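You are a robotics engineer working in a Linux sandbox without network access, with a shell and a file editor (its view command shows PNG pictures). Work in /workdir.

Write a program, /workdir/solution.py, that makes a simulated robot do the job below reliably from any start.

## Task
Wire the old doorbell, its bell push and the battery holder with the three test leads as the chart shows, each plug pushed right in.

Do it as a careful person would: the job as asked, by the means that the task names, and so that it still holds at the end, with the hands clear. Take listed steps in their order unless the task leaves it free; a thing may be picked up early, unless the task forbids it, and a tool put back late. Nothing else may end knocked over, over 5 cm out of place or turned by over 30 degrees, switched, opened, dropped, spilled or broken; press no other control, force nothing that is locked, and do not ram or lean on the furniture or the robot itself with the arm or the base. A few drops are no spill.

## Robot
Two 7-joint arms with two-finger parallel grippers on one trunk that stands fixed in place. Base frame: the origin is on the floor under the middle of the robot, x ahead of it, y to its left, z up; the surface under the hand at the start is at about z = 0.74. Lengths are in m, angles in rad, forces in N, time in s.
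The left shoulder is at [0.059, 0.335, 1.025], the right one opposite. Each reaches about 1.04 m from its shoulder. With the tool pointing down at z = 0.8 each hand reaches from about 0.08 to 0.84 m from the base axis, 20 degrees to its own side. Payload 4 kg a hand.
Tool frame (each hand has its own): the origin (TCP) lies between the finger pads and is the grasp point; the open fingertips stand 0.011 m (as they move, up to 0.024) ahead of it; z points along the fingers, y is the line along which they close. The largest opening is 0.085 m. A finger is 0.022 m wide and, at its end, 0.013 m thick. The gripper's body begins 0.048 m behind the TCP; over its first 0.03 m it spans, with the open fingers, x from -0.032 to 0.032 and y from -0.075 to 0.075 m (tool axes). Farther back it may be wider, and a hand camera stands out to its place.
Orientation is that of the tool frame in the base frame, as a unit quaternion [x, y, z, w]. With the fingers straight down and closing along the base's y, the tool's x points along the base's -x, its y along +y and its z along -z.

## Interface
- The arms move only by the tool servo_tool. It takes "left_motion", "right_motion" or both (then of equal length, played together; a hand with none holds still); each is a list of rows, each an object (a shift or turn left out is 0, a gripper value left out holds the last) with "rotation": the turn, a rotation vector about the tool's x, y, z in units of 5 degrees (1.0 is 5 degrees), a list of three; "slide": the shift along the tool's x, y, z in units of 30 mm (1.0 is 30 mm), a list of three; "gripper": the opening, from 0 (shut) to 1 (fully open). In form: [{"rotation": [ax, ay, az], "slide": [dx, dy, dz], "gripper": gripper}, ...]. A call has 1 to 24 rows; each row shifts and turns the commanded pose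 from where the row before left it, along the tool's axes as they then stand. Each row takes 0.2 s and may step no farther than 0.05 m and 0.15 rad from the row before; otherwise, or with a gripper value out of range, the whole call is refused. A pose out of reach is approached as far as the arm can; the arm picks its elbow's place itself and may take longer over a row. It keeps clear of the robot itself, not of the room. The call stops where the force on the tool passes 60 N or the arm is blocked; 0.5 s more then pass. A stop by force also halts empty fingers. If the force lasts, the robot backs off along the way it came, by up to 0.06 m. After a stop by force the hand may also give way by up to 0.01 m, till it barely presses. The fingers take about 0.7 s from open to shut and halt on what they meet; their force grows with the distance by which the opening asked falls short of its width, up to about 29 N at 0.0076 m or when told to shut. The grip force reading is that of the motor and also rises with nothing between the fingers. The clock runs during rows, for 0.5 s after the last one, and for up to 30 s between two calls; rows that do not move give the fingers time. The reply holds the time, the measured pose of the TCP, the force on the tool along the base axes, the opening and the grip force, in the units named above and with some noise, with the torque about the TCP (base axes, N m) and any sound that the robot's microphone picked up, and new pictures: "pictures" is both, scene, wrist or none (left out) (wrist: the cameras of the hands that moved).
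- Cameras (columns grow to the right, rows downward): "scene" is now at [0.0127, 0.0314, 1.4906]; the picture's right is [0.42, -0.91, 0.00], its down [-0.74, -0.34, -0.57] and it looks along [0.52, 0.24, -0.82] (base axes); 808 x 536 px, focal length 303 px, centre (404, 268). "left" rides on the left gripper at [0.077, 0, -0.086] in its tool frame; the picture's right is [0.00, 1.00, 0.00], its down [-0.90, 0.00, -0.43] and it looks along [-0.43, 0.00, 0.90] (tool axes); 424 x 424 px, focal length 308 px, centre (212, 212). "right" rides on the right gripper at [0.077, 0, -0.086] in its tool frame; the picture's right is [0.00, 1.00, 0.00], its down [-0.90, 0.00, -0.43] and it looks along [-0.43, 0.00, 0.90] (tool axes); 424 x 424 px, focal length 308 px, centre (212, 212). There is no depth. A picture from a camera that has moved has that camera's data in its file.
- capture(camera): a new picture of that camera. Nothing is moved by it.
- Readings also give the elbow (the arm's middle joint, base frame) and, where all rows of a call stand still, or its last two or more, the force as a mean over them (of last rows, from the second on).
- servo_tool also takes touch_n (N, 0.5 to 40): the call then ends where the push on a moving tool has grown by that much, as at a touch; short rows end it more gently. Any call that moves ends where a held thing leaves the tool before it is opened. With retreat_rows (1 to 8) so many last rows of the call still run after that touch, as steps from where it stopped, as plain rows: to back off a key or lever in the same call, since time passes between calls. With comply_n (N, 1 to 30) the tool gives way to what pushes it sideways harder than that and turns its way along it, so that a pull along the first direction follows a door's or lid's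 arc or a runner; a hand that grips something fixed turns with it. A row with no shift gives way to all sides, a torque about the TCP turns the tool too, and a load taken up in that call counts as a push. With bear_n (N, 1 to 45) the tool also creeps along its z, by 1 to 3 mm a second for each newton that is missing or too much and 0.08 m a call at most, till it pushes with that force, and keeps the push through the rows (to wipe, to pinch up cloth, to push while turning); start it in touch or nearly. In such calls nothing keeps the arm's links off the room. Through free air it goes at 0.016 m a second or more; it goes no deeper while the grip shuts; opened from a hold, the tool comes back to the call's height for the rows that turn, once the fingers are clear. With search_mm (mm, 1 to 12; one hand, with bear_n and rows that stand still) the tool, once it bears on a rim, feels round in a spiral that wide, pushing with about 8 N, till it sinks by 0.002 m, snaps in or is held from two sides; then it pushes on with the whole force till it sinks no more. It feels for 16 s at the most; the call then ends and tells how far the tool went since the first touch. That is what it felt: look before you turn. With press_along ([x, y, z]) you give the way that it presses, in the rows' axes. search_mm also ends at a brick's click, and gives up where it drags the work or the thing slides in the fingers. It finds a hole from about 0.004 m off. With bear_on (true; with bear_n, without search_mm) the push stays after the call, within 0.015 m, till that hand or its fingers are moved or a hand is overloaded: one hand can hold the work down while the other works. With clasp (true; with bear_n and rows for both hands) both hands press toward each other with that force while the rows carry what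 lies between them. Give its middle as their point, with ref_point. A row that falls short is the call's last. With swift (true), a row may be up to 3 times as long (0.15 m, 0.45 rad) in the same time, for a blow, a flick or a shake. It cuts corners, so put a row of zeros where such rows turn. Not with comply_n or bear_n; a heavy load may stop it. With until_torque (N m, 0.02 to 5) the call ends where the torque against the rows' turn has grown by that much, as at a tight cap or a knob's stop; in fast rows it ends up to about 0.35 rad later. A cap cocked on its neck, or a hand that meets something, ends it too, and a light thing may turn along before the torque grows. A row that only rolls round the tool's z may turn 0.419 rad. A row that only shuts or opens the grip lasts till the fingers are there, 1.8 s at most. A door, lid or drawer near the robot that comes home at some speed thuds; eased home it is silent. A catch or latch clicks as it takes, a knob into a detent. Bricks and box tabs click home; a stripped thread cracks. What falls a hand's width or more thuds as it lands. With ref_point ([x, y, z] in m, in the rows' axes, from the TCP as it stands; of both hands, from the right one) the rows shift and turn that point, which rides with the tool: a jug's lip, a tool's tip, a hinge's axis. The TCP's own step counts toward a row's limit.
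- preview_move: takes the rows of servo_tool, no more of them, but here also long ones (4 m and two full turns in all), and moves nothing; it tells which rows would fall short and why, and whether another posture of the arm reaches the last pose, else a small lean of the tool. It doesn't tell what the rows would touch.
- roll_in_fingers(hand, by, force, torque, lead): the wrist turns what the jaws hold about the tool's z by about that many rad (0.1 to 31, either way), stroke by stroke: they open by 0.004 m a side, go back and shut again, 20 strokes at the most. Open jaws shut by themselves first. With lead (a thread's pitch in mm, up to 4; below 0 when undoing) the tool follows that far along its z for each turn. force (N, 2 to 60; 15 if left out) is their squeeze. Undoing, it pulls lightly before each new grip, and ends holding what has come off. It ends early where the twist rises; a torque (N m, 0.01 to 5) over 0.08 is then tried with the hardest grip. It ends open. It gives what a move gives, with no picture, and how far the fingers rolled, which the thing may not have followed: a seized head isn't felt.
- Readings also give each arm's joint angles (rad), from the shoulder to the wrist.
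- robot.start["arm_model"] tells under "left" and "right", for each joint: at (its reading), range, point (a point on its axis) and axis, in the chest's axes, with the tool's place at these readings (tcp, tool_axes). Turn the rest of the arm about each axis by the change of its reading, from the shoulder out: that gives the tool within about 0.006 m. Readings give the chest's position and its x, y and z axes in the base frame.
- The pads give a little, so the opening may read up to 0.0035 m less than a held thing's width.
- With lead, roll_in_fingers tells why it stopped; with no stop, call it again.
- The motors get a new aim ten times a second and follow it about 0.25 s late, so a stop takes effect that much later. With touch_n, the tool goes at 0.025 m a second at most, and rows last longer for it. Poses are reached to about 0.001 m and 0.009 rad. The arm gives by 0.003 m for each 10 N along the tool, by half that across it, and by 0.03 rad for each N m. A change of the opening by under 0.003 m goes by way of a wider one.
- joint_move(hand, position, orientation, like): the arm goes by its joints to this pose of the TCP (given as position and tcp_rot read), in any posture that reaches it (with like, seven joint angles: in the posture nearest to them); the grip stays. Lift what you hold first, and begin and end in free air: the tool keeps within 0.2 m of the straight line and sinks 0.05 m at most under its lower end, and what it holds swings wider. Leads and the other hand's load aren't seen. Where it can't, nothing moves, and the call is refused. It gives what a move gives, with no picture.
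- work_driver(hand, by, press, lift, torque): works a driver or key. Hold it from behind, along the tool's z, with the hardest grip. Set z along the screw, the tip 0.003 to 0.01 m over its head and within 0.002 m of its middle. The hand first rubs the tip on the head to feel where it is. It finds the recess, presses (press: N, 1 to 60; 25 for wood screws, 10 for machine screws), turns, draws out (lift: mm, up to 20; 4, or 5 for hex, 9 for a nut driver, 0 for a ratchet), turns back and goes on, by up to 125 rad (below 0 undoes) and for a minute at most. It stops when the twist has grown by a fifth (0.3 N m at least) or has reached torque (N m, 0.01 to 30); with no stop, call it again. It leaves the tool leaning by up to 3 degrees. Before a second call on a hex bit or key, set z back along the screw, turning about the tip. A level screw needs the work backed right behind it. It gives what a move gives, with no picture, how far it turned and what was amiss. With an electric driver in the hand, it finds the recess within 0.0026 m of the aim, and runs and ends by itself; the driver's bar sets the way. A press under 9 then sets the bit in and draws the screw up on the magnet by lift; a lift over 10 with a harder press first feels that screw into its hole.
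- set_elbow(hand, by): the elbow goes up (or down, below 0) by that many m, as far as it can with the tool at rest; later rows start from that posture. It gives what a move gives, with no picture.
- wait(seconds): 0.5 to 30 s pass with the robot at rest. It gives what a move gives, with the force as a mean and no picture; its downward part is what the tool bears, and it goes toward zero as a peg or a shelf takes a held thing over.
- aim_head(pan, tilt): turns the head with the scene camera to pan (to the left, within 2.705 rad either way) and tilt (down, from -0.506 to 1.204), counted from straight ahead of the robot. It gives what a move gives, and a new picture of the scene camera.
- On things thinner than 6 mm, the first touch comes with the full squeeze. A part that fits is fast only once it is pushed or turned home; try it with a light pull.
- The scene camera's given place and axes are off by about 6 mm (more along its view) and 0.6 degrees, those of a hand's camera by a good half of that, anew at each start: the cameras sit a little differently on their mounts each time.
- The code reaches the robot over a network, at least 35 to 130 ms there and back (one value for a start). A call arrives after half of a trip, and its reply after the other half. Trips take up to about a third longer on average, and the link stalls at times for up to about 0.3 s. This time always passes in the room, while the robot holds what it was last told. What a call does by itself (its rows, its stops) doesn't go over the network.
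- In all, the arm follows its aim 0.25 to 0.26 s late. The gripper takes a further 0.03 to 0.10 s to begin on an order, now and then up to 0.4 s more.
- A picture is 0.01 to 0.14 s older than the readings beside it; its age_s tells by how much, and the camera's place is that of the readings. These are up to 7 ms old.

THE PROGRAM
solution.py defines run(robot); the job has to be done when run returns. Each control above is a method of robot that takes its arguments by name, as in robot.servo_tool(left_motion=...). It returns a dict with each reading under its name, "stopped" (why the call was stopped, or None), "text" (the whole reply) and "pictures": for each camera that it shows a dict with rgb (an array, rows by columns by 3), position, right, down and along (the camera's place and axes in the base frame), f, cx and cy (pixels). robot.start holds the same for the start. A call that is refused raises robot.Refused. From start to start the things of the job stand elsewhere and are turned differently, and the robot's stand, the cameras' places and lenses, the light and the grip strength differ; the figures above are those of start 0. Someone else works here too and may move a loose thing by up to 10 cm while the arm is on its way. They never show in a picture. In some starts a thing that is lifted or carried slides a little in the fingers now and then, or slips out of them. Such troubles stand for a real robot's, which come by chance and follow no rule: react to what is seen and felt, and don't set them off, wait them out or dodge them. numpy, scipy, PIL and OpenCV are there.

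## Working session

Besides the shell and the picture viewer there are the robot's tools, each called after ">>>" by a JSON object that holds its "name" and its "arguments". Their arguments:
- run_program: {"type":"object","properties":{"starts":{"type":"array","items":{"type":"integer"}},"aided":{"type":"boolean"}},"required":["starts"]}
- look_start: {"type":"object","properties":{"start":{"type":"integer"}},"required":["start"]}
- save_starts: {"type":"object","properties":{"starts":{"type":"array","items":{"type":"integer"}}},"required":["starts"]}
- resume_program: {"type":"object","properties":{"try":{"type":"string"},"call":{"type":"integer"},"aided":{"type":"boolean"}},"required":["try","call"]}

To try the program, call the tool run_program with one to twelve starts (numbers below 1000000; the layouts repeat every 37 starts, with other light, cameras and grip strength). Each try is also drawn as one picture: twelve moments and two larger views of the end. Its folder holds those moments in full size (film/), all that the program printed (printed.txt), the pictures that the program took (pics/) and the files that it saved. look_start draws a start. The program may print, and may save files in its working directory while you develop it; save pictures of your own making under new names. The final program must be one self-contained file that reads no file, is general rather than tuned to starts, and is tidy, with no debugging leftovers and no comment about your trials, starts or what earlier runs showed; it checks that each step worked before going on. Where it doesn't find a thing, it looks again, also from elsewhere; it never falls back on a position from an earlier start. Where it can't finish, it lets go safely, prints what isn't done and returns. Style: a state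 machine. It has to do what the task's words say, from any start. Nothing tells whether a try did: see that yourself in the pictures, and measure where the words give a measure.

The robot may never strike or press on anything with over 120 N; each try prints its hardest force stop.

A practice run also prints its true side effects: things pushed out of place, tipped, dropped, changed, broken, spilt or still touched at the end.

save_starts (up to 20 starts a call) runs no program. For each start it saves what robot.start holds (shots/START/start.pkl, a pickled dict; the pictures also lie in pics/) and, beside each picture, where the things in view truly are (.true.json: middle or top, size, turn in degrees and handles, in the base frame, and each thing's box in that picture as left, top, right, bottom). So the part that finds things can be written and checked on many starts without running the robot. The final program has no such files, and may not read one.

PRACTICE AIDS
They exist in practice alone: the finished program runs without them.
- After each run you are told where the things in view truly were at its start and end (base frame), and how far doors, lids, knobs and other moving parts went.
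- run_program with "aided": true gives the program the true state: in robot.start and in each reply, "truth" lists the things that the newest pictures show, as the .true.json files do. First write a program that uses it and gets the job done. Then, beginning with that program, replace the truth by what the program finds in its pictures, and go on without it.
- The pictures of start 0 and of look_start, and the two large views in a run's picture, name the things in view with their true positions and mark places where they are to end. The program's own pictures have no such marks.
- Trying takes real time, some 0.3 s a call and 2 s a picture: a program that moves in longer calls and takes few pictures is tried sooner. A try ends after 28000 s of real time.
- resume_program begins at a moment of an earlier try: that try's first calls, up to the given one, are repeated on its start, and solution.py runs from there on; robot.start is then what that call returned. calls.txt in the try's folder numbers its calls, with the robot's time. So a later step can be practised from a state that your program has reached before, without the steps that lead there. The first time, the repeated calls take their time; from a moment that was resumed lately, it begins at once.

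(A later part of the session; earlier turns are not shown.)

```bash
cd /workdir && cat dev/parts/30_plugs.py dev/parts/40_arms.py
```

```text
# ---------------------------------------------------------------- plugs

BODY_CORE = grid(*[(-size / 2 + BODY_ROUNDING, size / 2 - BODY_ROUNDING)
                   for size in (BODY_LENGTH, BODY_WIDTH, BODY_WIDTH)])
BOOT = np.array([(-BODY_LENGTH / 2 - back, radius * np.cos(angle), radius * np.sin(angle))
                 for back, radius in zip((0, BOOT_LENGTH), BOOT_RADII)
                 for angle in np.arange(12) * np.pi / 6])
TIP_AHEAD = BODY_LENGTH / 2 + PIN_LENGTH
BOOT_BEHIND = BODY_LENGTH / 2 + BOOT_LENGTH


@dataclass(eq=False)
class Plug:
    """A plug: the middle of its body, and its axes with x along the pin."""
    colour: str
    centre: np.ndarray
    axes: np.ndarray
    match: float = 0.0

    @property
    def yaw(self):
        return bearing(self.axes[:, 0])

    @property
    def pitch(self):
        return np.arcsin(np.clip(self.axes[2, 0], -1, 1))

    def along(self, distance):
        return self.centre + self.axes[:, 0] * distance

    def box(self, behind=BOOT_BEHIND, ahead=BODY_LENGTH / 2):
        half = BODY_WIDTH / 2
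        return Box(self.centre, self.axes, (-behind, -half, -half), (ahead, half, half))

    def distance_in(self, view, pixels):
        """Signed distance of the pixels from the plug's outline in the view."""
        scale = view.focal / max(view.depth(self.centre), 0.02)
        body, boot = (outline_distance(pixels, view.project(self.centre + shape @ self.axes.T))
                      for shape in (BODY_CORE, BOOT))
        return np.minimum(body - BODY_ROUNDING * scale, boot)


class Patch:
    """The pixels round a plug in one view, to compare outlines with."""

    def __init__(self, view, plug, radius=0.034):
        self.view = view
        self.scale = view.focal / max(view.depth(plug.centre), 0.02)
        height, width = view.rgb.shape[:2]
        stride = 1 + int(self.scale / 1800)
        ticks = np.arange(-int(radius * self.scale), int(radius * self.scale) + 1, stride)
        offsets = np.stack(np.meshgrid(ticks, ticks), -1).reshape(-1, 2)
        offsets = offsets[np.linalg.norm(offsets, axis=1) <= ticks[-1]]
        pixels = np.round(view.project(plug.along(-0.004))).astype(int) + offsets
        u, v = np.clip(pixels, 0, [width - 1, height - 1]).T
        self.pixels = pixels.astype(float)
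        self.seen = view.masks[plug.colour][v, u]
        self.weight = view.trusted(plug.colour)[v, u] * (u == pixels[:, 0]) * (v == pixels[:, 1])

    def misfit(self, plug, blur=0.0):
        """Per pixel: drawn less seen colour, where colour runs `blur` pixels over the outline."""
        distance = plug.distance_in(self.view, self.pixels) - blur
        drawn = 0.5 - 0.5 * np.tanh(distance / 1.2)
        return (drawn - self.seen) * self.weight

    def agreement(self, plug, blur):
        """(match of the outline from 0 to 1, share of the plug that is in sight)."""
        distance = plug.distance_in(self.view, self.pixels) - blur
        inside, rim = distance < 0, (distance > 0) & (distance < 0.004 * self.scale)
        visible = (self.weight * inside).sum()
        filled = (self.seen * self.weight * inside).sum()
        spilt = (self.seen * self.weight * rim).sum()
        return filled / (visible + spilt + 1), visible / (inside.sum() + 1)


def overall_match(patches, plug, blur=0.4):
    match, visible = np.array([patch.agreement(plug, blur) for patch in patches]).T
    return float(match @ visible / (visible.sum() + 1e-6) * ramp(visible.max(), 0.2, 0.5))


def fit_plug(views, guess, build, spread, blur=0.15):
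    """Fit a plug's outline to the views. build(values) makes the plug from its free values;
    these start at 0 and are expected within `spread`, as the colour's run is within `blur`."""
    patches = [Patch(view, guess) for view in views]
    spread = np.array([*spread, blur])

    def residuals(scaled):
        *values, run = scaled * spread
        plug = build(np.array(values))
        return np.concatenate([patch.misfit(plug, run) for patch in patches] + [scaled])

    def jacobian(scaled):
        base = residuals(scaled)
        return np.stack([(residuals(scaled + step) - base) / 0.004
                         for step in 0.004 * np.eye(len(scaled))], 1)

    *values, run = spread * least_squares(residuals, np.zeros(len(spread)), jacobian,
                                          ftol=1e-4, max_nfev=25).x
    plug = build(np.array(values))
    plug.match = overall_match(patches, plug, np.clip(run, -0.5, 1.0))
    return plug


def fit_flat(views, guess):
    """Fit place and yaw of a plug, keeping its height."""
    def build(v):
        return Plug(guess.colour, guess.centre + [v[0], v[1], 0], frame(guess.yaw + v[2]))
    return fit_plug(views, guess, build, (0.01, 0.01, 0.5))


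def fit_free(views, guess):
    """Fit the whole pose of a plug; that takes two views."""
    def build(v):
        return Plug(guess.colour, guess.centre + v[:3],
                    frame(guess.yaw + v[3], guess.pitch + v[4], v[5]))
    return fit_plug(views, guess, build, (0.01, 0.01, 0.003, 0.5, 0.06, 0.1), blur=0.5)


def fit_along(views, home):
    """Fit how far a plug stands out of its socket; `home` is its pose when right in."""
    def build(v):
        return replace(start, centre=start.centre + start.axes @ [v[0], v[1], v[2]])
    trials = [replace(home, centre=home.along(-gap)) for gap in (0.0, 0.006, 0.012, 0.018)]
    start = max(trials, key=lambda trial: match_in(views, trial))
    return fit_plug(views, start, build, (0.005, 0.0002, 0.0001))


def match_in(views, plug):
    return overall_match([Patch(view, plug) for view in views], plug)


def plug_guesses(view, colour, board):
    """Where the colour is as thick as a plug in this view, as plugs flat on the table."""
    mask = view.masks[colour] > 0.5
    bridged = mask | (ndimage.binary_closing(mask, iterations=4) & (view.trusted(colour) < 0.5))
    thickness = ndimage.distance_transform_edt(bridged)
    pixels = np.argwhere(thickness > 2)[:, ::-1]
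    places = view.on_level(pixels, board.table_z + BODY_WIDTH / 2)
    radii = thickness[pixels[:, 1], pixels[:, 0]] * view.depth(places) / view.focal
    ahead, left, _ = board.local(places).T
    keep = (radii > 0.0042) & (ahead < 0.085) & (ahead > -0.36) & (np.abs(left) < 0.55)
    places, radii, guesses = places[keep], radii[keep], []
    while len(places) and len(guesses) < 5:
        group = np.linalg.norm(places - places[radii.argmax()], axis=1) < 0.02
        middle = places[group & (radii > 0.75 * radii.max())].mean(0)
        places, radii = places[~group], radii[~group]
        turned = [Plug(colour, middle, frame(yaw)) for yaw in np.radians(np.arange(0, 180, 15))]
        patch = Patch(view, turned[0])
        guesses.append(min(turned, key=lambda trial: np.sum(patch.misfit(trial) ** 2)))
    return guesses


def tail_share(views, plug):
    """How much more of its colour lies behind the plug, at the cable, than at the pin."""
    def coloured(distance):
        points = plug.centre + grid(distance, np.arange(-2, 3) * 0.002, [0.0]) @ plug.axes.T
        return np.mean([view.sample(view.masks[plug.colour], points).mean() for view in views])
    reach = np.array([0.024, 0.028, 0.032])
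    return coloured(-reach) - coloured(reach)


def settle_plug(views, guess):
    """The best fit near a guess: flat on the table, or resting on something."""
    flat = fit_flat(views, guess)
    if len(views) < 2:
        return flat
    raised = [replace(flat, centre=view.on_level(view.project(guess.centre), guess.centre[2] + up))
              for view in views[:2] for up in (0.003, 0.008, 0.014)]
    free = fit_free(views, max([flat] + raised, key=lambda trial: match_in(views, trial)))
    is_raised = free.centre[2] > flat.centre[2] + 0.0018 and free.match > flat.match + 0.02
    return free if is_raised else flat


def oriented(views, view, guess):
    """The plug near a guess made in one view, with its pin at the right end; or None."""
    patch, ends = Patch(view, guess), []
    for turn in (0, np.pi):
        trials = [Plug(guess.colour, guess.along(shift), frame(guess.yaw + turn))
                  for shift in np.arange(-3, 4) * 0.003]
        ends.append(fit_flat([view], min(trials, key=lambda t: np.sum(patch.misfit(t) ** 2))))
    if max(end.match for end in ends) < 0.5:
        return None
    return max((fit_flat(views, end) for end in ends),
               key=lambda end: end.match + 0.4 * tail_share(views, end))


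def loose_plugs(views, colour, board, known):
    """The plugs of a colour that lie on the table, best first; `known` are those last seen."""
    found = []

    def is_found(guess):
        return any(np.linalg.norm(plug.centre - guess.centre) < 0.012 for plug in found)

    for plug in known:
        if plug.colour == colour and match_in(views, plug) > 0.4:
            again = fit_flat(views, replace(plug, centre=board.on_table(plug.centre)))
            if again.match > 0.6 and np.linalg.norm(again.centre - plug.centre) < 0.004:
                found.append(again)
    for view in views:
        for guess in plug_guesses(view, colour, board):
            plug = None if is_found(guess) else oriented(views, view, guess)
            if plug is not None:
                plug = plug if plug.match > 0.82 else settle_plug(views, plug)
                found += [plug] * (plug.match > 0.58)
    kept = []
    for plug in sorted(found, key=lambda plug: -plug.match):
        if all(np.linalg.norm(plug.centre - other.centre) > 0.0135 for other in kept):
            kept.append(plug)
    return kept


# ---------------------------------------------------------------- cables

def lies_over(views, upper, lower):
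    """By how many crossings the lead of colour `upper` seems to lie over the other."""
    votes = 0
    for view in views:
        masks = [view.masks[colour] > 0.4 for colour in (upper, lower)]
        pieces = [ndimage.label(mask, np.ones((3, 3)))[0] for mask in masks]
        near = [ndimage.binary_dilation(mask, iterations=3) for mask in masks]
        contacts, count = ndimage.label(ndimage.binary_dilation(near[0] & near[1], iterations=2))
        for contact in range(1, count + 1):
            top, bottom = (np.count_nonzero(np.bincount(piece[contacts == contact])[1:] > 5)
                           for piece in pieces)
            votes += np.sign(bottom - top) * (top > 0 and bottom > 0)
    return votes / len(views)


def trace_cable(views, plug, table_z, step=0.006, count=30):
    """Follow the cable from the plug's boot: its points, and how well each one is seen."""
    images = [np.where(view.trusted(plug.colour) > 0.5,
                       cv2.GaussianBlur(view.masks[plug.colour], (0, 0), 1.2), 0.3)
              for view in views]
    choices = grid(np.radians(np.arange(-30, 31, 7.5)), (-0.002, -0.001, 0, 0.001, 0.002))
    paths = np.r_[plug.along(-BOOT_BEHIND), 1.0][None, None]
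    yaws, scores = np.array([plug.yaw + np.pi]), np.zeros(1)
    for _ in range(count):
        parent, choice = np.divmod(np.arange(len(paths) * len(choices)), len(choices))
        turn, rise = choices[choice].T
        yaws = yaws[parent] + turn
        points = paths[parent, -1, :3] + np.c_[step * np.cos(yaws), step * np.sin(yaws), rise]
        points[:, 2] = np.maximum(points[:, 2], table_z + CABLE_RADIUS)
        seen = np.mean([view.sample(image, points, 0.3) for view, image in zip(views, images)], 0)
        scores = scores[parent] + seen - 0.5 * turn ** 2 - (points[:, 2] - table_z)
        order = np.argsort(-scores)
        _, first = np.unique(np.round(points[order] / 0.001), axis=0, return_index=True)
        best = order[np.sort(first)[:120]]
        paths = np.concatenate([paths[parent[best]], np.c_[points, seen][best, None]], 1)
        yaws, scores = yaws[best], scores[best]
    return paths[0, :, :3], paths[0, :, 3]


class Clutter:
    """Where other leads may be in space, next to a part of one that is to be gripped."""

    def __init__(self, views, colour, own_box):
        self.views, self.images = views, []
        for view in views:
            own = view.masks[colour] * ~view.covered([own_box.points()], 2)
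            rest = sum(mask for name, mask in view.masks.items() if name != colour)
            self.images.append(np.float32(np.where(view.hidden, 2.0, np.minimum(own + rest, 1))))

    def volume_in(self, box, step=0.002):
        """Cubic mm of the box that are coloured in every view, of two or more, that shows them."""
        points = box.points(step)
        values = np.array([view.sample(image, points, 2.0)
                           for view, image in zip(self.views, self.images)])
        filled = (values.min(0) > 0.4) & ((values < 1.01).sum(0) >= 2)
        return filled.mean() * np.abs(np.prod(np.subtract(box.high, box.low))) * 1e9

# ---------------------------------------------------------------- arms

CAMERA_IN_TOOL = np.array([0.077, 0.0, -0.086])
CAMERA_LEAN = np.radians(25.4)
ROW_TURN = 0.13
MAX_ROWS = 24
# Joint angles with the elbow up and out, and the wrist free to turn to its own side.
EASY_POSTURE = (-0.7, 0.3, -0.95, 1.75, 0.3, 1.2, 2.6)


def row(start, end):
    """The servo row from one (position, axes) to another."""
    turn = Rotation.from_matrix(start[1].T @ end[1]).as_rotvec()
    return {"rotation": (turn / np.radians(5)).tolist(),
            "slide": ((end[0] - start[0]) @ start[1] / 0.03).tolist()}


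def between(start, end, step, turn):
    """Poses from just after `start` to `end`, at most `step` and `turn` apart."""
    swing = np.hypot(end.yaw - start.yaw, end.tilt - start.tilt)
    count = int(max(np.linalg.norm(end.position - start.position) / step, swing / turn)) + 1
    return [Pose(start.position + share * (end.position - start.position),
                 start.yaw + share * (end.yaw - start.yaw),
                 start.tilt + share * (end.tilt - start.tilt))
            for share in np.arange(1, count + 1) / count]


def looking_at(target, yaw, tilt, distance):
    """The pose whose camera sees the target from that far, well above the fingertips."""
    pose = Pose(target, yaw, tilt)
    sight = frame(yaw, tilt + CAMERA_LEAN - np.radians(5)) @ -UP
    return pose.shifted(-sight * distance - pose.axes @ CAMERA_IN_TOOL)


class Hand:
    """What is known of one arm: its readings, its aim and its camera."""

    def __init__(self, name, start):
        self.name = name
        self.side = 1 if name == "left" else -1
        self.mount = np.zeros(6)
        self.table_colour = None
        self.yaw = 0.0
        self.read(start)
        self.aim_here()
        model = start["arm_model"][name]
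        joints = np.array(model["point"])
        self.shoulder = joints[1] + start["chest position"]
        self.length = np.linalg.norm(joints[3] - joints[1]) + np.linalg.norm(joints[5] - joints[3])
        self.wrist_to_tcp = np.linalg.norm(model["tcp"] - joints[5])
        self.rest = Pose(np.array([0.42, self.side * 0.34, 1.02]), self.side * 0.3)

    def read(self, reply):
        self.position = np.array(reply[f"{self.name}_position"])
        self.axes = Rotation.from_quat(reply[f"{self.name}_tcp_rot"]).as_matrix()
        self.opening = reply[f"{self.name}_opening"]
        self.joints = np.array(reply[f"{self.name}_joint angles"])
        self.force = np.array(reply.get(f"{self.name}_mean force", reply[f"{self.name}_ft_force"]))
        self.yaw += wrap(np.arctan2(-self.axes[0, 1], self.axes[1, 1]) - self.yaw)

    @property
    def pose(self):
        tilt = np.arctan2(self.axes[:, 2] @ heading(self.yaw), -self.axes[2, 2])
        return Pose(self.position, self.yaw, tilt)

    @property
    def cramped(self):
        """Whether the elbow has swung far in or out, towards the wall, or the wrist is flipped."""
        return not -1.22 < self.joints[2] < -0.3 or self.joints[5] < 0

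    def aim_here(self):
        """Count further rows from where the tool is, not from where it was sent."""
        self.aim, self.aim_axes = self.pose, self.axes

    def steps(self, waypoints, step, turn):
        ends = [self.aim] + list(waypoints)
        return [pose for a, b in zip(ends, ends[1:]) for pose in between(a, b, step, turn)]

    def rows(self, poses):
        frames = [(self.aim.position, self.aim_axes)] + [(p.position, p.axes) for p in poses]
        return [row(a, b) for a, b in zip(frames, frames[1:])]

    def stretch(self, pose):
        """The share of the arm's length that this pose takes."""
        wrist = pose.position - pose.axes[:, 2] * self.wrist_to_tcp
        return np.linalg.norm(wrist - self.shoulder) / self.length


class Arms:
    """Moves and pictures, in terms of poses in the base frame."""

    def __init__(self, robot):
        self.robot = robot
        self.left, self.right = Hand("left", robot.start), Hand("right", robot.start)
        self.hands = (self.left, self.right)
        self.snaps = 0

    def other(self, hand):
        return self.right if hand is self.left else self.left

    def take(self, reply):
        for hand in self.hands:
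            hand.read(reply)
        self.snaps += "snap" in reply["text"].partition("heard:")[2].partition("\n")[0]
        return reply

    def servo(self, rows, **options):
        """Play rows, given by hand; the shorter list is filled up with rows of rest."""
        count = max(map(len, rows.values()))
        motions = {f"{hand.name}_motion": own + [{}] * (count - len(own))
                   for hand, own in rows.items()}
        return self.take(self.robot.servo_tool(**motions, **options))

    def travel(self, paths, step=0.04, opening=None, settle=0, **options):
        """Lead hands through their waypoints together; False if they were stopped."""
        poses = {hand: hand.steps(path, step, ROW_TURN) for hand, path in paths.items()}
        batch = MAX_ROWS - settle
        while poses:
            rows = {hand: hand.rows(own[:batch]) for hand, own in poses.items()}
            for hand, own in poses.items():
                hand.aim = own[:batch][-1]
                hand.aim_axes = hand.aim.axes
                if opening and hand in opening:
                    rows[hand][0]["gripper"] = opening[hand] / FULL_OPENING
                if len(own) <= batch:
                    rows[hand] += [{}] * settle
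            stopped = self.servo(rows, **options)["stopped"]
            for hand in poses:
                turn = Rotation.from_matrix(hand.axes.T @ hand.aim_axes).magnitude()
                if stopped or np.linalg.norm(hand.position - hand.aim.position) > 0.01 or turn > 0.04:
                    hand.aim_here()
            if stopped:
                return False
            poses = {hand: own[batch:] for hand, own in poses.items() if own[batch:]}
        return True

    def move(self, hand, *waypoints, opening=None, **options):
        opening = None if opening is None else {hand: opening}
        return self.travel({hand: waypoints}, opening=opening, **options)

    def limber(self, hand):
        """Take an arm to rest by its joints, in the easy posture, if it can go there."""
        turn = Rotation.from_matrix(hand.rest.axes).as_quat()
        log("limber", hand.name, hand.joints, hand.position)
        try:
            self.take(self.robot.joint_move(hand=hand.name, position=hand.rest.position.tolist(),
                                            orientation=turn.tolist(), like=list(EASY_POSTURE)))
        except self.robot.Refused as refusal:
            print(f"The {hand.name} arm could not change its posture from here: {refusal}")
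        hand.aim_here()
        log("limber", hand.name, hand.joints, hand.position)

    def rise(self, z):
        """Lift each hand that is lower straight up to this height."""
        for hand in self.hands:
            if hand.position[2] < z - 0.01:
                hand.aim_here()
                self.move(hand, hand.aim.shifted(UP * (z - hand.position[2])), step=0.03)

    def home_in(self, hand, target, miss, tolerance):
        """Take out what a move to `target` left of its error; miss() gives that error."""
        for _ in range(5):
            error = miss()
            if np.linalg.norm(error) < tolerance:
                break
            hand.aim = target.shifted(-0.75 * error)
            hand.aim_axes = hand.aim.axes
            self.move(hand, target, settle=1)

    def slide(self, hand, by, count, settle=0, **options):
        """Shift the tool by a vector in `count` rows, without turning it."""
        rows = [{"slide": (by @ hand.aim_axes / count / 0.03).tolist()}] * count
        stopped = self.servo({hand: rows + [{}] * settle}, **options)["stopped"]
        hand.aim = hand.aim.shifted(by)
        if stopped:
            hand.aim_here()
        return not stopped

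    def grip(self, hand, opening):
        self.servo({hand: [{"gripper": opening / FULL_OPENING}, {}]})

    def in_reach(self, hand, waypoints):
        """Whether the arm can follow the waypoints, with the other one at rest."""
        other = self.other(hand)
        rows = {hand: hand.rows(hand.steps(waypoints, 1.0, 1.0)),
                other: other.rows(other.steps([other.rest], 1.0, 1.0))}
        count = len(rows[hand])
        if count > MAX_ROWS:
            return False
        try:
            reply = self.robot.preview_move(**{
                f"{h.name}_motion": (own + [{}] * count)[:count] for h, own in rows.items()})
        except self.robot.Refused:
            return False
        return f"{hand.name} hand would fall short" not in reply["text"]

    def picture(self, hand):
        return self.robot.capture(camera=hand.name)["pictures"][hand.name]

    def view(self, hand):
        return ColourView(self.picture(hand), hand.mount, hand.table_colour,
                          finger_boxes(hand.position, hand.axes, hand.opening))
```

```bash
cd /workdir && cat dev/parts/45_plan.py
```

```text
# ---------------------------------------------------------------- planning

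GRIP_OPENING, LOOK_OPENING, TUG_OPENING = 0.0215, 0.045, 0.017
CARRY_HEIGHT = 0.062
STAND_OFF = 0.016
MAX_STRETCH = 0.965
LOOP_DEPTH = 0.14            # how far a short lead's loop hangs out from its sockets
TILTS = np.radians([8, 14, 20, 26, 32, 38])
SEAT_SHIFTS = np.array([-1, -4, 1.5, -7, -10, -13]) / 1000
PARK_SHIFTS = np.concatenate([SEAT_SHIFTS, np.array([5, 9, 13, -16]) / 1000])


@dataclass
class Hold:
    """A plug as it sits in a hand: its middle and axes in the tool frame."""
    colour: str
    centre: np.ndarray
    axes: np.ndarray

    @classmethod
    def of(cls, plug, tool):
        """The pads centre the plug and square it; the rest of its pose stays."""
        centre = (plug.centre - tool.position) @ tool.axes * [1, 0, 1]
        pin = unit(plug.axes[:, 0] @ tool.axes * [1, 0, 1])
        return cls(plug.colour, centre, np.column_stack([pin, [0, 1, 0], np.cross(pin, [0, 1, 0])]))

    def plug(self, tool):
        return Plug(self.colour, tool.position + tool.axes @ self.centre, tool.axes @ self.axes)

    def has_slid(self, view, tool):
        """Whether the hand's own camera shows the plug's ends elsewhere than in this hold."""
        def plug_after(slide):
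            return Hold(self.colour, self.centre + slide[:3], frame(0, slide[3]) @ self.axes).plug(tool)

        def ends(plug):
            corners = np.array([(BODY_LENGTH, 0, BODY_WIDTH), (-BODY_LENGTH, 0, -BODY_WIDTH)]) / 2
            return view.project(plug.centre + corners @ plug.axes.T)[:, 1]

        held = self.plug(tool)
        seen = fit_plug([view], held, plug_after, (0.003, 0.0005, 0.003, 0.08), blur=0.001)
        log("sight", ends(seen) - ends(held), seen.match)
        return seen.match < 0.6 or np.abs(ends(seen) - ends(held)).max() > 4.5

    @property
    def level_tilt(self):
        """The tool's tilt at which the plug lies level."""
        return np.arctan2(self.axes[2, 0], -self.axes[0, 0])

    def pose_for(self, centre, yaw):
        """The tool's pose that has the plug level, with its middle at `centre`."""
        pose = Pose(centre, yaw, self.level_tilt)
        return pose.shifted(-pose.axes @ self.centre)


@dataclass
class Errand:
    """A plug that one hand takes to socket k, or only to a better spot on the table."""
    plug: Plug
    k: int
    hand: Hand
    tilt: float
    shift: float             # of the pads along the plug, from its middle
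    spot: Plug = None
    lift: float = 0.0        # of the fingertips, to clear a cable on the table
    covered: bool = False    # by a cable, so that it is drawn out backwards

    @property
    def grip(self):
        pose = Pose(self.plug.along(self.shift), self.plug.yaw, self.tilt + self.plug.pitch)
        rise = 0.0013 + self.lift - BODY_WIDTH / 2 + 0.011 * np.sin(self.tilt)
        return pose.shifted(UP * rise - pose.axes[:, 2] * tip_reach(BODY_WIDTH))

    @property
    def approach(self):
        return self.grip.shifted(-self.grip.axes[:, 2] * 0.04)

    @property
    def looks(self):
        """Two poses over the plug, from which it is measured."""
        grip = self.grip
        return grip.shifted(UP * 0.14 + heading(grip.yaw) * 0.02), grip.shifted(UP * 0.055)


class Bench:
    """What is known of the work, and the moves that it allows."""

    def __init__(self, board, hands):
        self.board, self.hands = board, hands
        self.seated = set()
        self.loose = []
        self.views = []

    # -- sockets and seated leads

    def home_plug(self, k):
        """The plug as it sits when right in socket k."""
        yaw = self.board.socket_yaw(k)
        return Plug(CHART[k], self.board.sockets[k] - heading(yaw) * (BODY_LENGTH / 2 + 0.0012),
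                    frame(yaw))

    def at_socket(self, hold, k, depth):
        """The tool's pose with the pin's tip that deep in socket k."""
        yaw = self.board.socket_yaw(k)
        return hold.pose_for(self.board.sockets[k] + heading(yaw) * (depth - TIP_AHEAD), yaw)

    def sockets_of(self, colour):
        return [k for k in range(6) if CHART[k] == colour]

    def free_sockets(self, colour):
        return [k for k in self.sockets_of(colour) if k not in self.seated]

    def under_loop(self, colour, point, margin=0.03):
        """Whether the point lies under the lead of this colour once that is plugged in."""
        ahead, left, _ = self.board.local(point)
        first, second = self.board.local(self.board.sockets[self.sockets_of(colour)])[:, 1]
        if colour == "yellow":
            across = min(abs(left - first), abs(left - second))
        else:
            across = max(left - first, second - left)
        return max(across, -ahead - LOOP_DEPTH) < margin

    def trapped(self, colour, point, margin=0.0):
        """Whether the point lies in the loop of another short lead that is plugged in."""
        return any(self.under_loop(other, point, margin) for other in ("red", "blue")
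                   if other != colour and not self.free_sockets(other))

    def table_view(self, view):
        return view.without(self.board.housings + [self.home_plug(k).box() for k in self.seated])

    # -- the order of the work

    def next_plugs(self, colour):
        """(plug, socket) for the plugs of a lead that may go in next."""
        plugs = sorted((plug for plug in self.loose if plug.colour == colour),
                       key=lambda plug: -self.board.local(plug.centre)[1])
        free = self.free_sockets(colour)
        if len(plugs) == 1:
            free.sort(key=lambda k: np.linalg.norm(self.board.sockets[k] - plugs[0].centre))
        return list(zip(plugs, free))

    def leading(self, colour):
        """The (plug, socket) to begin a lead with: a short one is drawn out to its outer socket."""
        pairs = self.next_plugs(colour)
        if colour != "yellow" and len(pairs) == 2:
            return [max(pairs, key=lambda pair: abs(pair[1] - 2.5))]
        return pairs

    def in_the_way(self, colour):
        """(plug, socket) for the plugs that this short lead's loop would shut in."""
        if colour == "yellow" or len(self.free_sockets(colour)) < 2:
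            return []
        return [(plug, k) for other in COLOURS if other != colour for plug, k in self.leading(other)
                if self.under_loop(colour, plug.centre)]

    def rank(self, plug, k):
        """Lower goes first: a begun short lead, the long lead, then the upper short lead."""
        colour = plug.colour
        begun = len(self.free_sockets(colour)) == 1
        if colour == "yellow":
            outside = abs(self.board.local(plug.centre)[1])
            return 1.5 - outside
        if begun:
            return 0.0
        other = "red" if colour == "blue" else "blue"
        below = len(self.free_sockets(other)) == 2 and lies_over(self.views, other, colour) > 0.2
        behind = (plug, k) not in self.leading(colour)
        return 2.0 + 0.3 * bool(self.in_the_way(colour)) + 0.6 * below + 4.0 * behind

    # -- room for the hand

    def clearance(self, pose, opening, plug):
        """The least gap from the hand to the devices and to all plugs but this one."""
        boxes = hand_boxes(pose, opening)
        surface = np.concatenate([box.points(0.012) for box in boxes])
        gaps = [box.distance(surface).min() - 0.002 for box in self.board.boxes]
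        for other in self.loose + [self.home_plug(k) for k in self.seated]:
            if 0.012 < np.linalg.norm(other.centre - plug.centre) and \
                    np.linalg.norm(other.centre - pose.position) < 0.12:
                points = np.concatenate([other.box(BODY_LENGTH / 2).points(0.004),
                                         [other.along(-0.021), other.along(0.02)]])
                gaps += [box.distance(points).min() for box in boxes]
        return min(gaps)

    def has_room(self, errand):
        return (self.clearance(errand.grip, GRIP_OPENING, errand.plug) > 0.0005
                and self.clearance(errand.looks[1], LOOK_OPENING, errand.plug) > 0.0)

    def spot_cost(self, spot):
        """How bad a place on the table is for a plug to wait in."""
        ahead, left, _ = self.board.local(spot.centre)
        if not -TABLE_DEPTH + 0.05 < ahead < -0.06 or abs(left) > 0.38:
            return np.inf
        for k in set(self.sockets_of(spot.colour)) & self.seated:
            span = np.linalg.norm(spot.centre - self.board.sockets[k])
            if span > (0.58 if spot.colour == "yellow" else 0.27):
                return np.inf
        cost = sum((1.0 if other == "yellow" else 3.0) * self.under_loop(other, spot.centre, 0.048)
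                   for other in COLOURS if other != spot.colour)
        points = Box(spot.centre, spot.axes, (-0.025, -0.028, -0.003), (0.035, 0.028, -0.003))
        return cost + 6.0 * np.mean([view.sample(np.float32(view.others[spot.colour]),
                                                 points.points(0.003)) for view in self.views])

    # -- errands

    def route(self, errand, hold, start):
        """Waypoints from the grip to just before the socket, or just over the spot."""
        board, held = self.board, hold.plug(start)
        points = [start.shifted(UP * 0.012)]
        if errand.covered:
            points = [start.shifted(UP * 0.004), start.shifted(UP * 0.006 - heading(start.yaw) * 0.035)]
        if errand.spot is not None:
            over = hold.pose_for(errand.spot.centre + UP * 0.018, errand.spot.yaw)
            return points + [points[-1].shifted(UP * 0.008), over]
        ahead, left, _ = board.local(hold.plug(points[-1]).centre)
        points.append(hold.pose_for(board.place(min(ahead, -0.075), left, CARRY_HEIGHT), start.yaw))
        yaw, front = board.socket_yaw(errand.k), self.at_socket(hold, errand.k, -STAND_OFF)
        other = {"red": "blue", "blue": "red"}.get(held.colour)
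        if other and len(self.free_sockets(held.colour)) == 2 and not self.free_sockets(other):
            beyond = board.local(board.sockets[errand.k])[1] * 1.5
            points.append(hold.pose_for(board.place(-0.085, beyond, CARRY_HEIGHT), yaw))
        return points + [front.shifted(UP * (CARRY_HEIGHT - SOCKET_HEIGHT) - heading(yaw) * 0.024),
                         front]

    def path(self, errand):
        """All the poses that the errand takes the hand through."""
        grip = errand.grip
        hold = Hold.of(errand.plug, grip)
        pushed = [] if errand.spot else [self.at_socket(hold, errand.k, PIN_LENGTH + 0.008)]
        return [*errand.looks, grip, *self.route(errand, hold, grip), *pushed]

    def effort(self, errand):
        stretch = max(errand.hand.stretch(pose) for pose in self.path(errand))
        if stretch > MAX_STRETCH:
            return np.inf
        return (10 * max(stretch - 0.88, 0) + 2 * abs(errand.tilt - np.radians(14))
                + 0.5 * max(-errand.hand.side * errand.plug.yaw, 0) + 40 * abs(errand.shift + 0.001))

    def errands(self, plug, k, spot=None):
        """The ways to take the plug to socket k or to a spot, the easiest first."""
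        options = []
        for tilt in TILTS:
            trials = (Errand(plug, k, self.hands[0], tilt, shift, spot)
                      for shift in (PARK_SHIFTS if spot else SEAT_SHIFTS))
            errand = next(filter(self.has_room, trials), None)
            if errand:
                options += [replace(errand, hand=hand) for hand in self.hands]
        ranked = sorted(((self.effort(errand), n) for n, errand in enumerate(options)))
        return [options[n] for effort, n in ranked if effort < np.inf]

    def parking_spots(self, plug, k):
        """Places near the plug from which a hand can take it on to socket k, the best first."""
        _, left, _ = self.board.local(plug.centre)
        ranked = []
        for ahead, aside in grid(np.arange(-0.23, -0.07, 0.02), np.arange(-0.21, 0.22, 0.03)):
            centre = self.board.place(ahead, left + aside, BODY_WIDTH / 2)
            spot = Plug(plug.colour, centre, frame(np.clip(plug.yaw, -0.35, 0.35)))
            way = np.linalg.norm(centre - plug.centre)
            if way > 0.025:
                ranked.append((self.spot_cost(spot) + 6 * way + 3 * abs(aside), len(ranked), spot))
        for cost, _, spot in sorted(ranked):
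            if cost < np.inf and min(self.effort(Errand(spot, k, hand, tilt, -0.001))
                                     for hand, tilt in product(self.hands, TILTS[1:5])) < 1.2:
                yield spot

    def best_grip(self, errand, views):
        """The errand with the pads where cables hinder them least, and how much they do."""
        clutter = Clutter(views, errand.plug.colour, errand.plug.box(0.034))
        options = []
        for shift, lift in product(PARK_SHIFTS if errand.spot else SEAT_SHIFTS, (0.0, 0.004)):
            trial = replace(errand, shift=shift, lift=lift)
            if self.has_room(trial):
                hindrance = clutter.volume_in(swept(trial.grip, GRIP_OPENING))
                options.append((hindrance + 3000 * abs(shift + 0.001) + 4000 * lift,
                                len(options), hindrance, trial))
        if not options:
            return errand, np.inf
        _, _, hindrance, best = min(options)
        above = Box(best.plug.centre, best.plug.axes, (-0.015, -0.008, 0.005), (0.035, 0.008, 0.04))
        return replace(best, covered=clutter.volume_in(above) > 40), hindrance

    def tugs(self, plug, views):
        """Ways to draw the plug into the open by its cable: (hand, grip, end), the best first."""
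        cable, seen = trace_cable(views, plug, self.board.table_z)
        options = []
        for n in range(3, len(cable) - 2, 2):
            point, yaw = cable[n], bearing(cable[n - 2] - cable[n + 2])
            if seen[n - 1:n + 2].min() < 0.45:
                continue
            tips = max(point[2] - 0.006, self.board.table_z + 0.0004)
            grip = Pose(np.r_[point[:2], tips + tip_reach(0.004)], yaw)
            own = Box(point, frame(yaw), (-0.03, -0.005, -0.004), (0.03, 0.005, 0.004))
            cost = (0.04 * n + 3 * self.trapped(plug.colour, point, 0.025)
                    + Clutter(views, plug.colour, own).volume_in(swept(grip, TUG_OPENING)) / 100)
            drag, spot_cost = self.best_drag(plug, point)
            for hand in self.hands:
                grip = replace(grip, yaw=hand.side * 0.9 + wrap(2 * (yaw - hand.side * 0.9)) / 2)
                end = grip.shifted(drag + UP * 0.003)
                stretch = max(hand.stretch(grip), hand.stretch(end))
                if stretch < MAX_STRETCH and self.clearance(grip, TUG_OPENING, plug) > 0.001:
                    options.append((cost + spot_cost + stretch, len(options), hand, grip, end))
        return [option[2:] for option in sorted(options) if option[0] < np.inf]

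    def best_drag(self, plug, point):
        """The drag of this point of the cable that leaves the trailing plug best off, and its cost."""
        options = []
        for length, angle in grid((0.04, 0.07, 0.10, 0.13), np.radians(np.arange(0, 360, 20))):
            drag = heading(angle) * length
            trailing = (plug.centre - point - drag) * [1, 1, 0]
            pulled = np.linalg.norm(trailing) - np.linalg.norm((plug.centre - point)[:2])
            if pulled > 0.03 and self.board.local(point + drag)[0] > -TABLE_DEPTH + 0.015:
                spot = Plug(plug.colour, plug.centre - unit(trailing) * pulled, frame(bearing(trailing)))
                options.append((self.spot_cost(spot) + 5 * length + 0.4 * abs(spot.yaw),
                                len(options), drag))
        cost, _, drag = min(options, default=(np.inf, 0, np.zeros(3)))
        return drag, cost


def swept(grip, opening):
    """The room that the fingers pass through on their way down and as they shut."""
    half, tip = opening / 2 + 0.0135, tip_reach(opening)
    return Box(grip.position, grip.axes, (-0.011, -half, tip - 0.04), (0.011, half, tip - 0.001))
```

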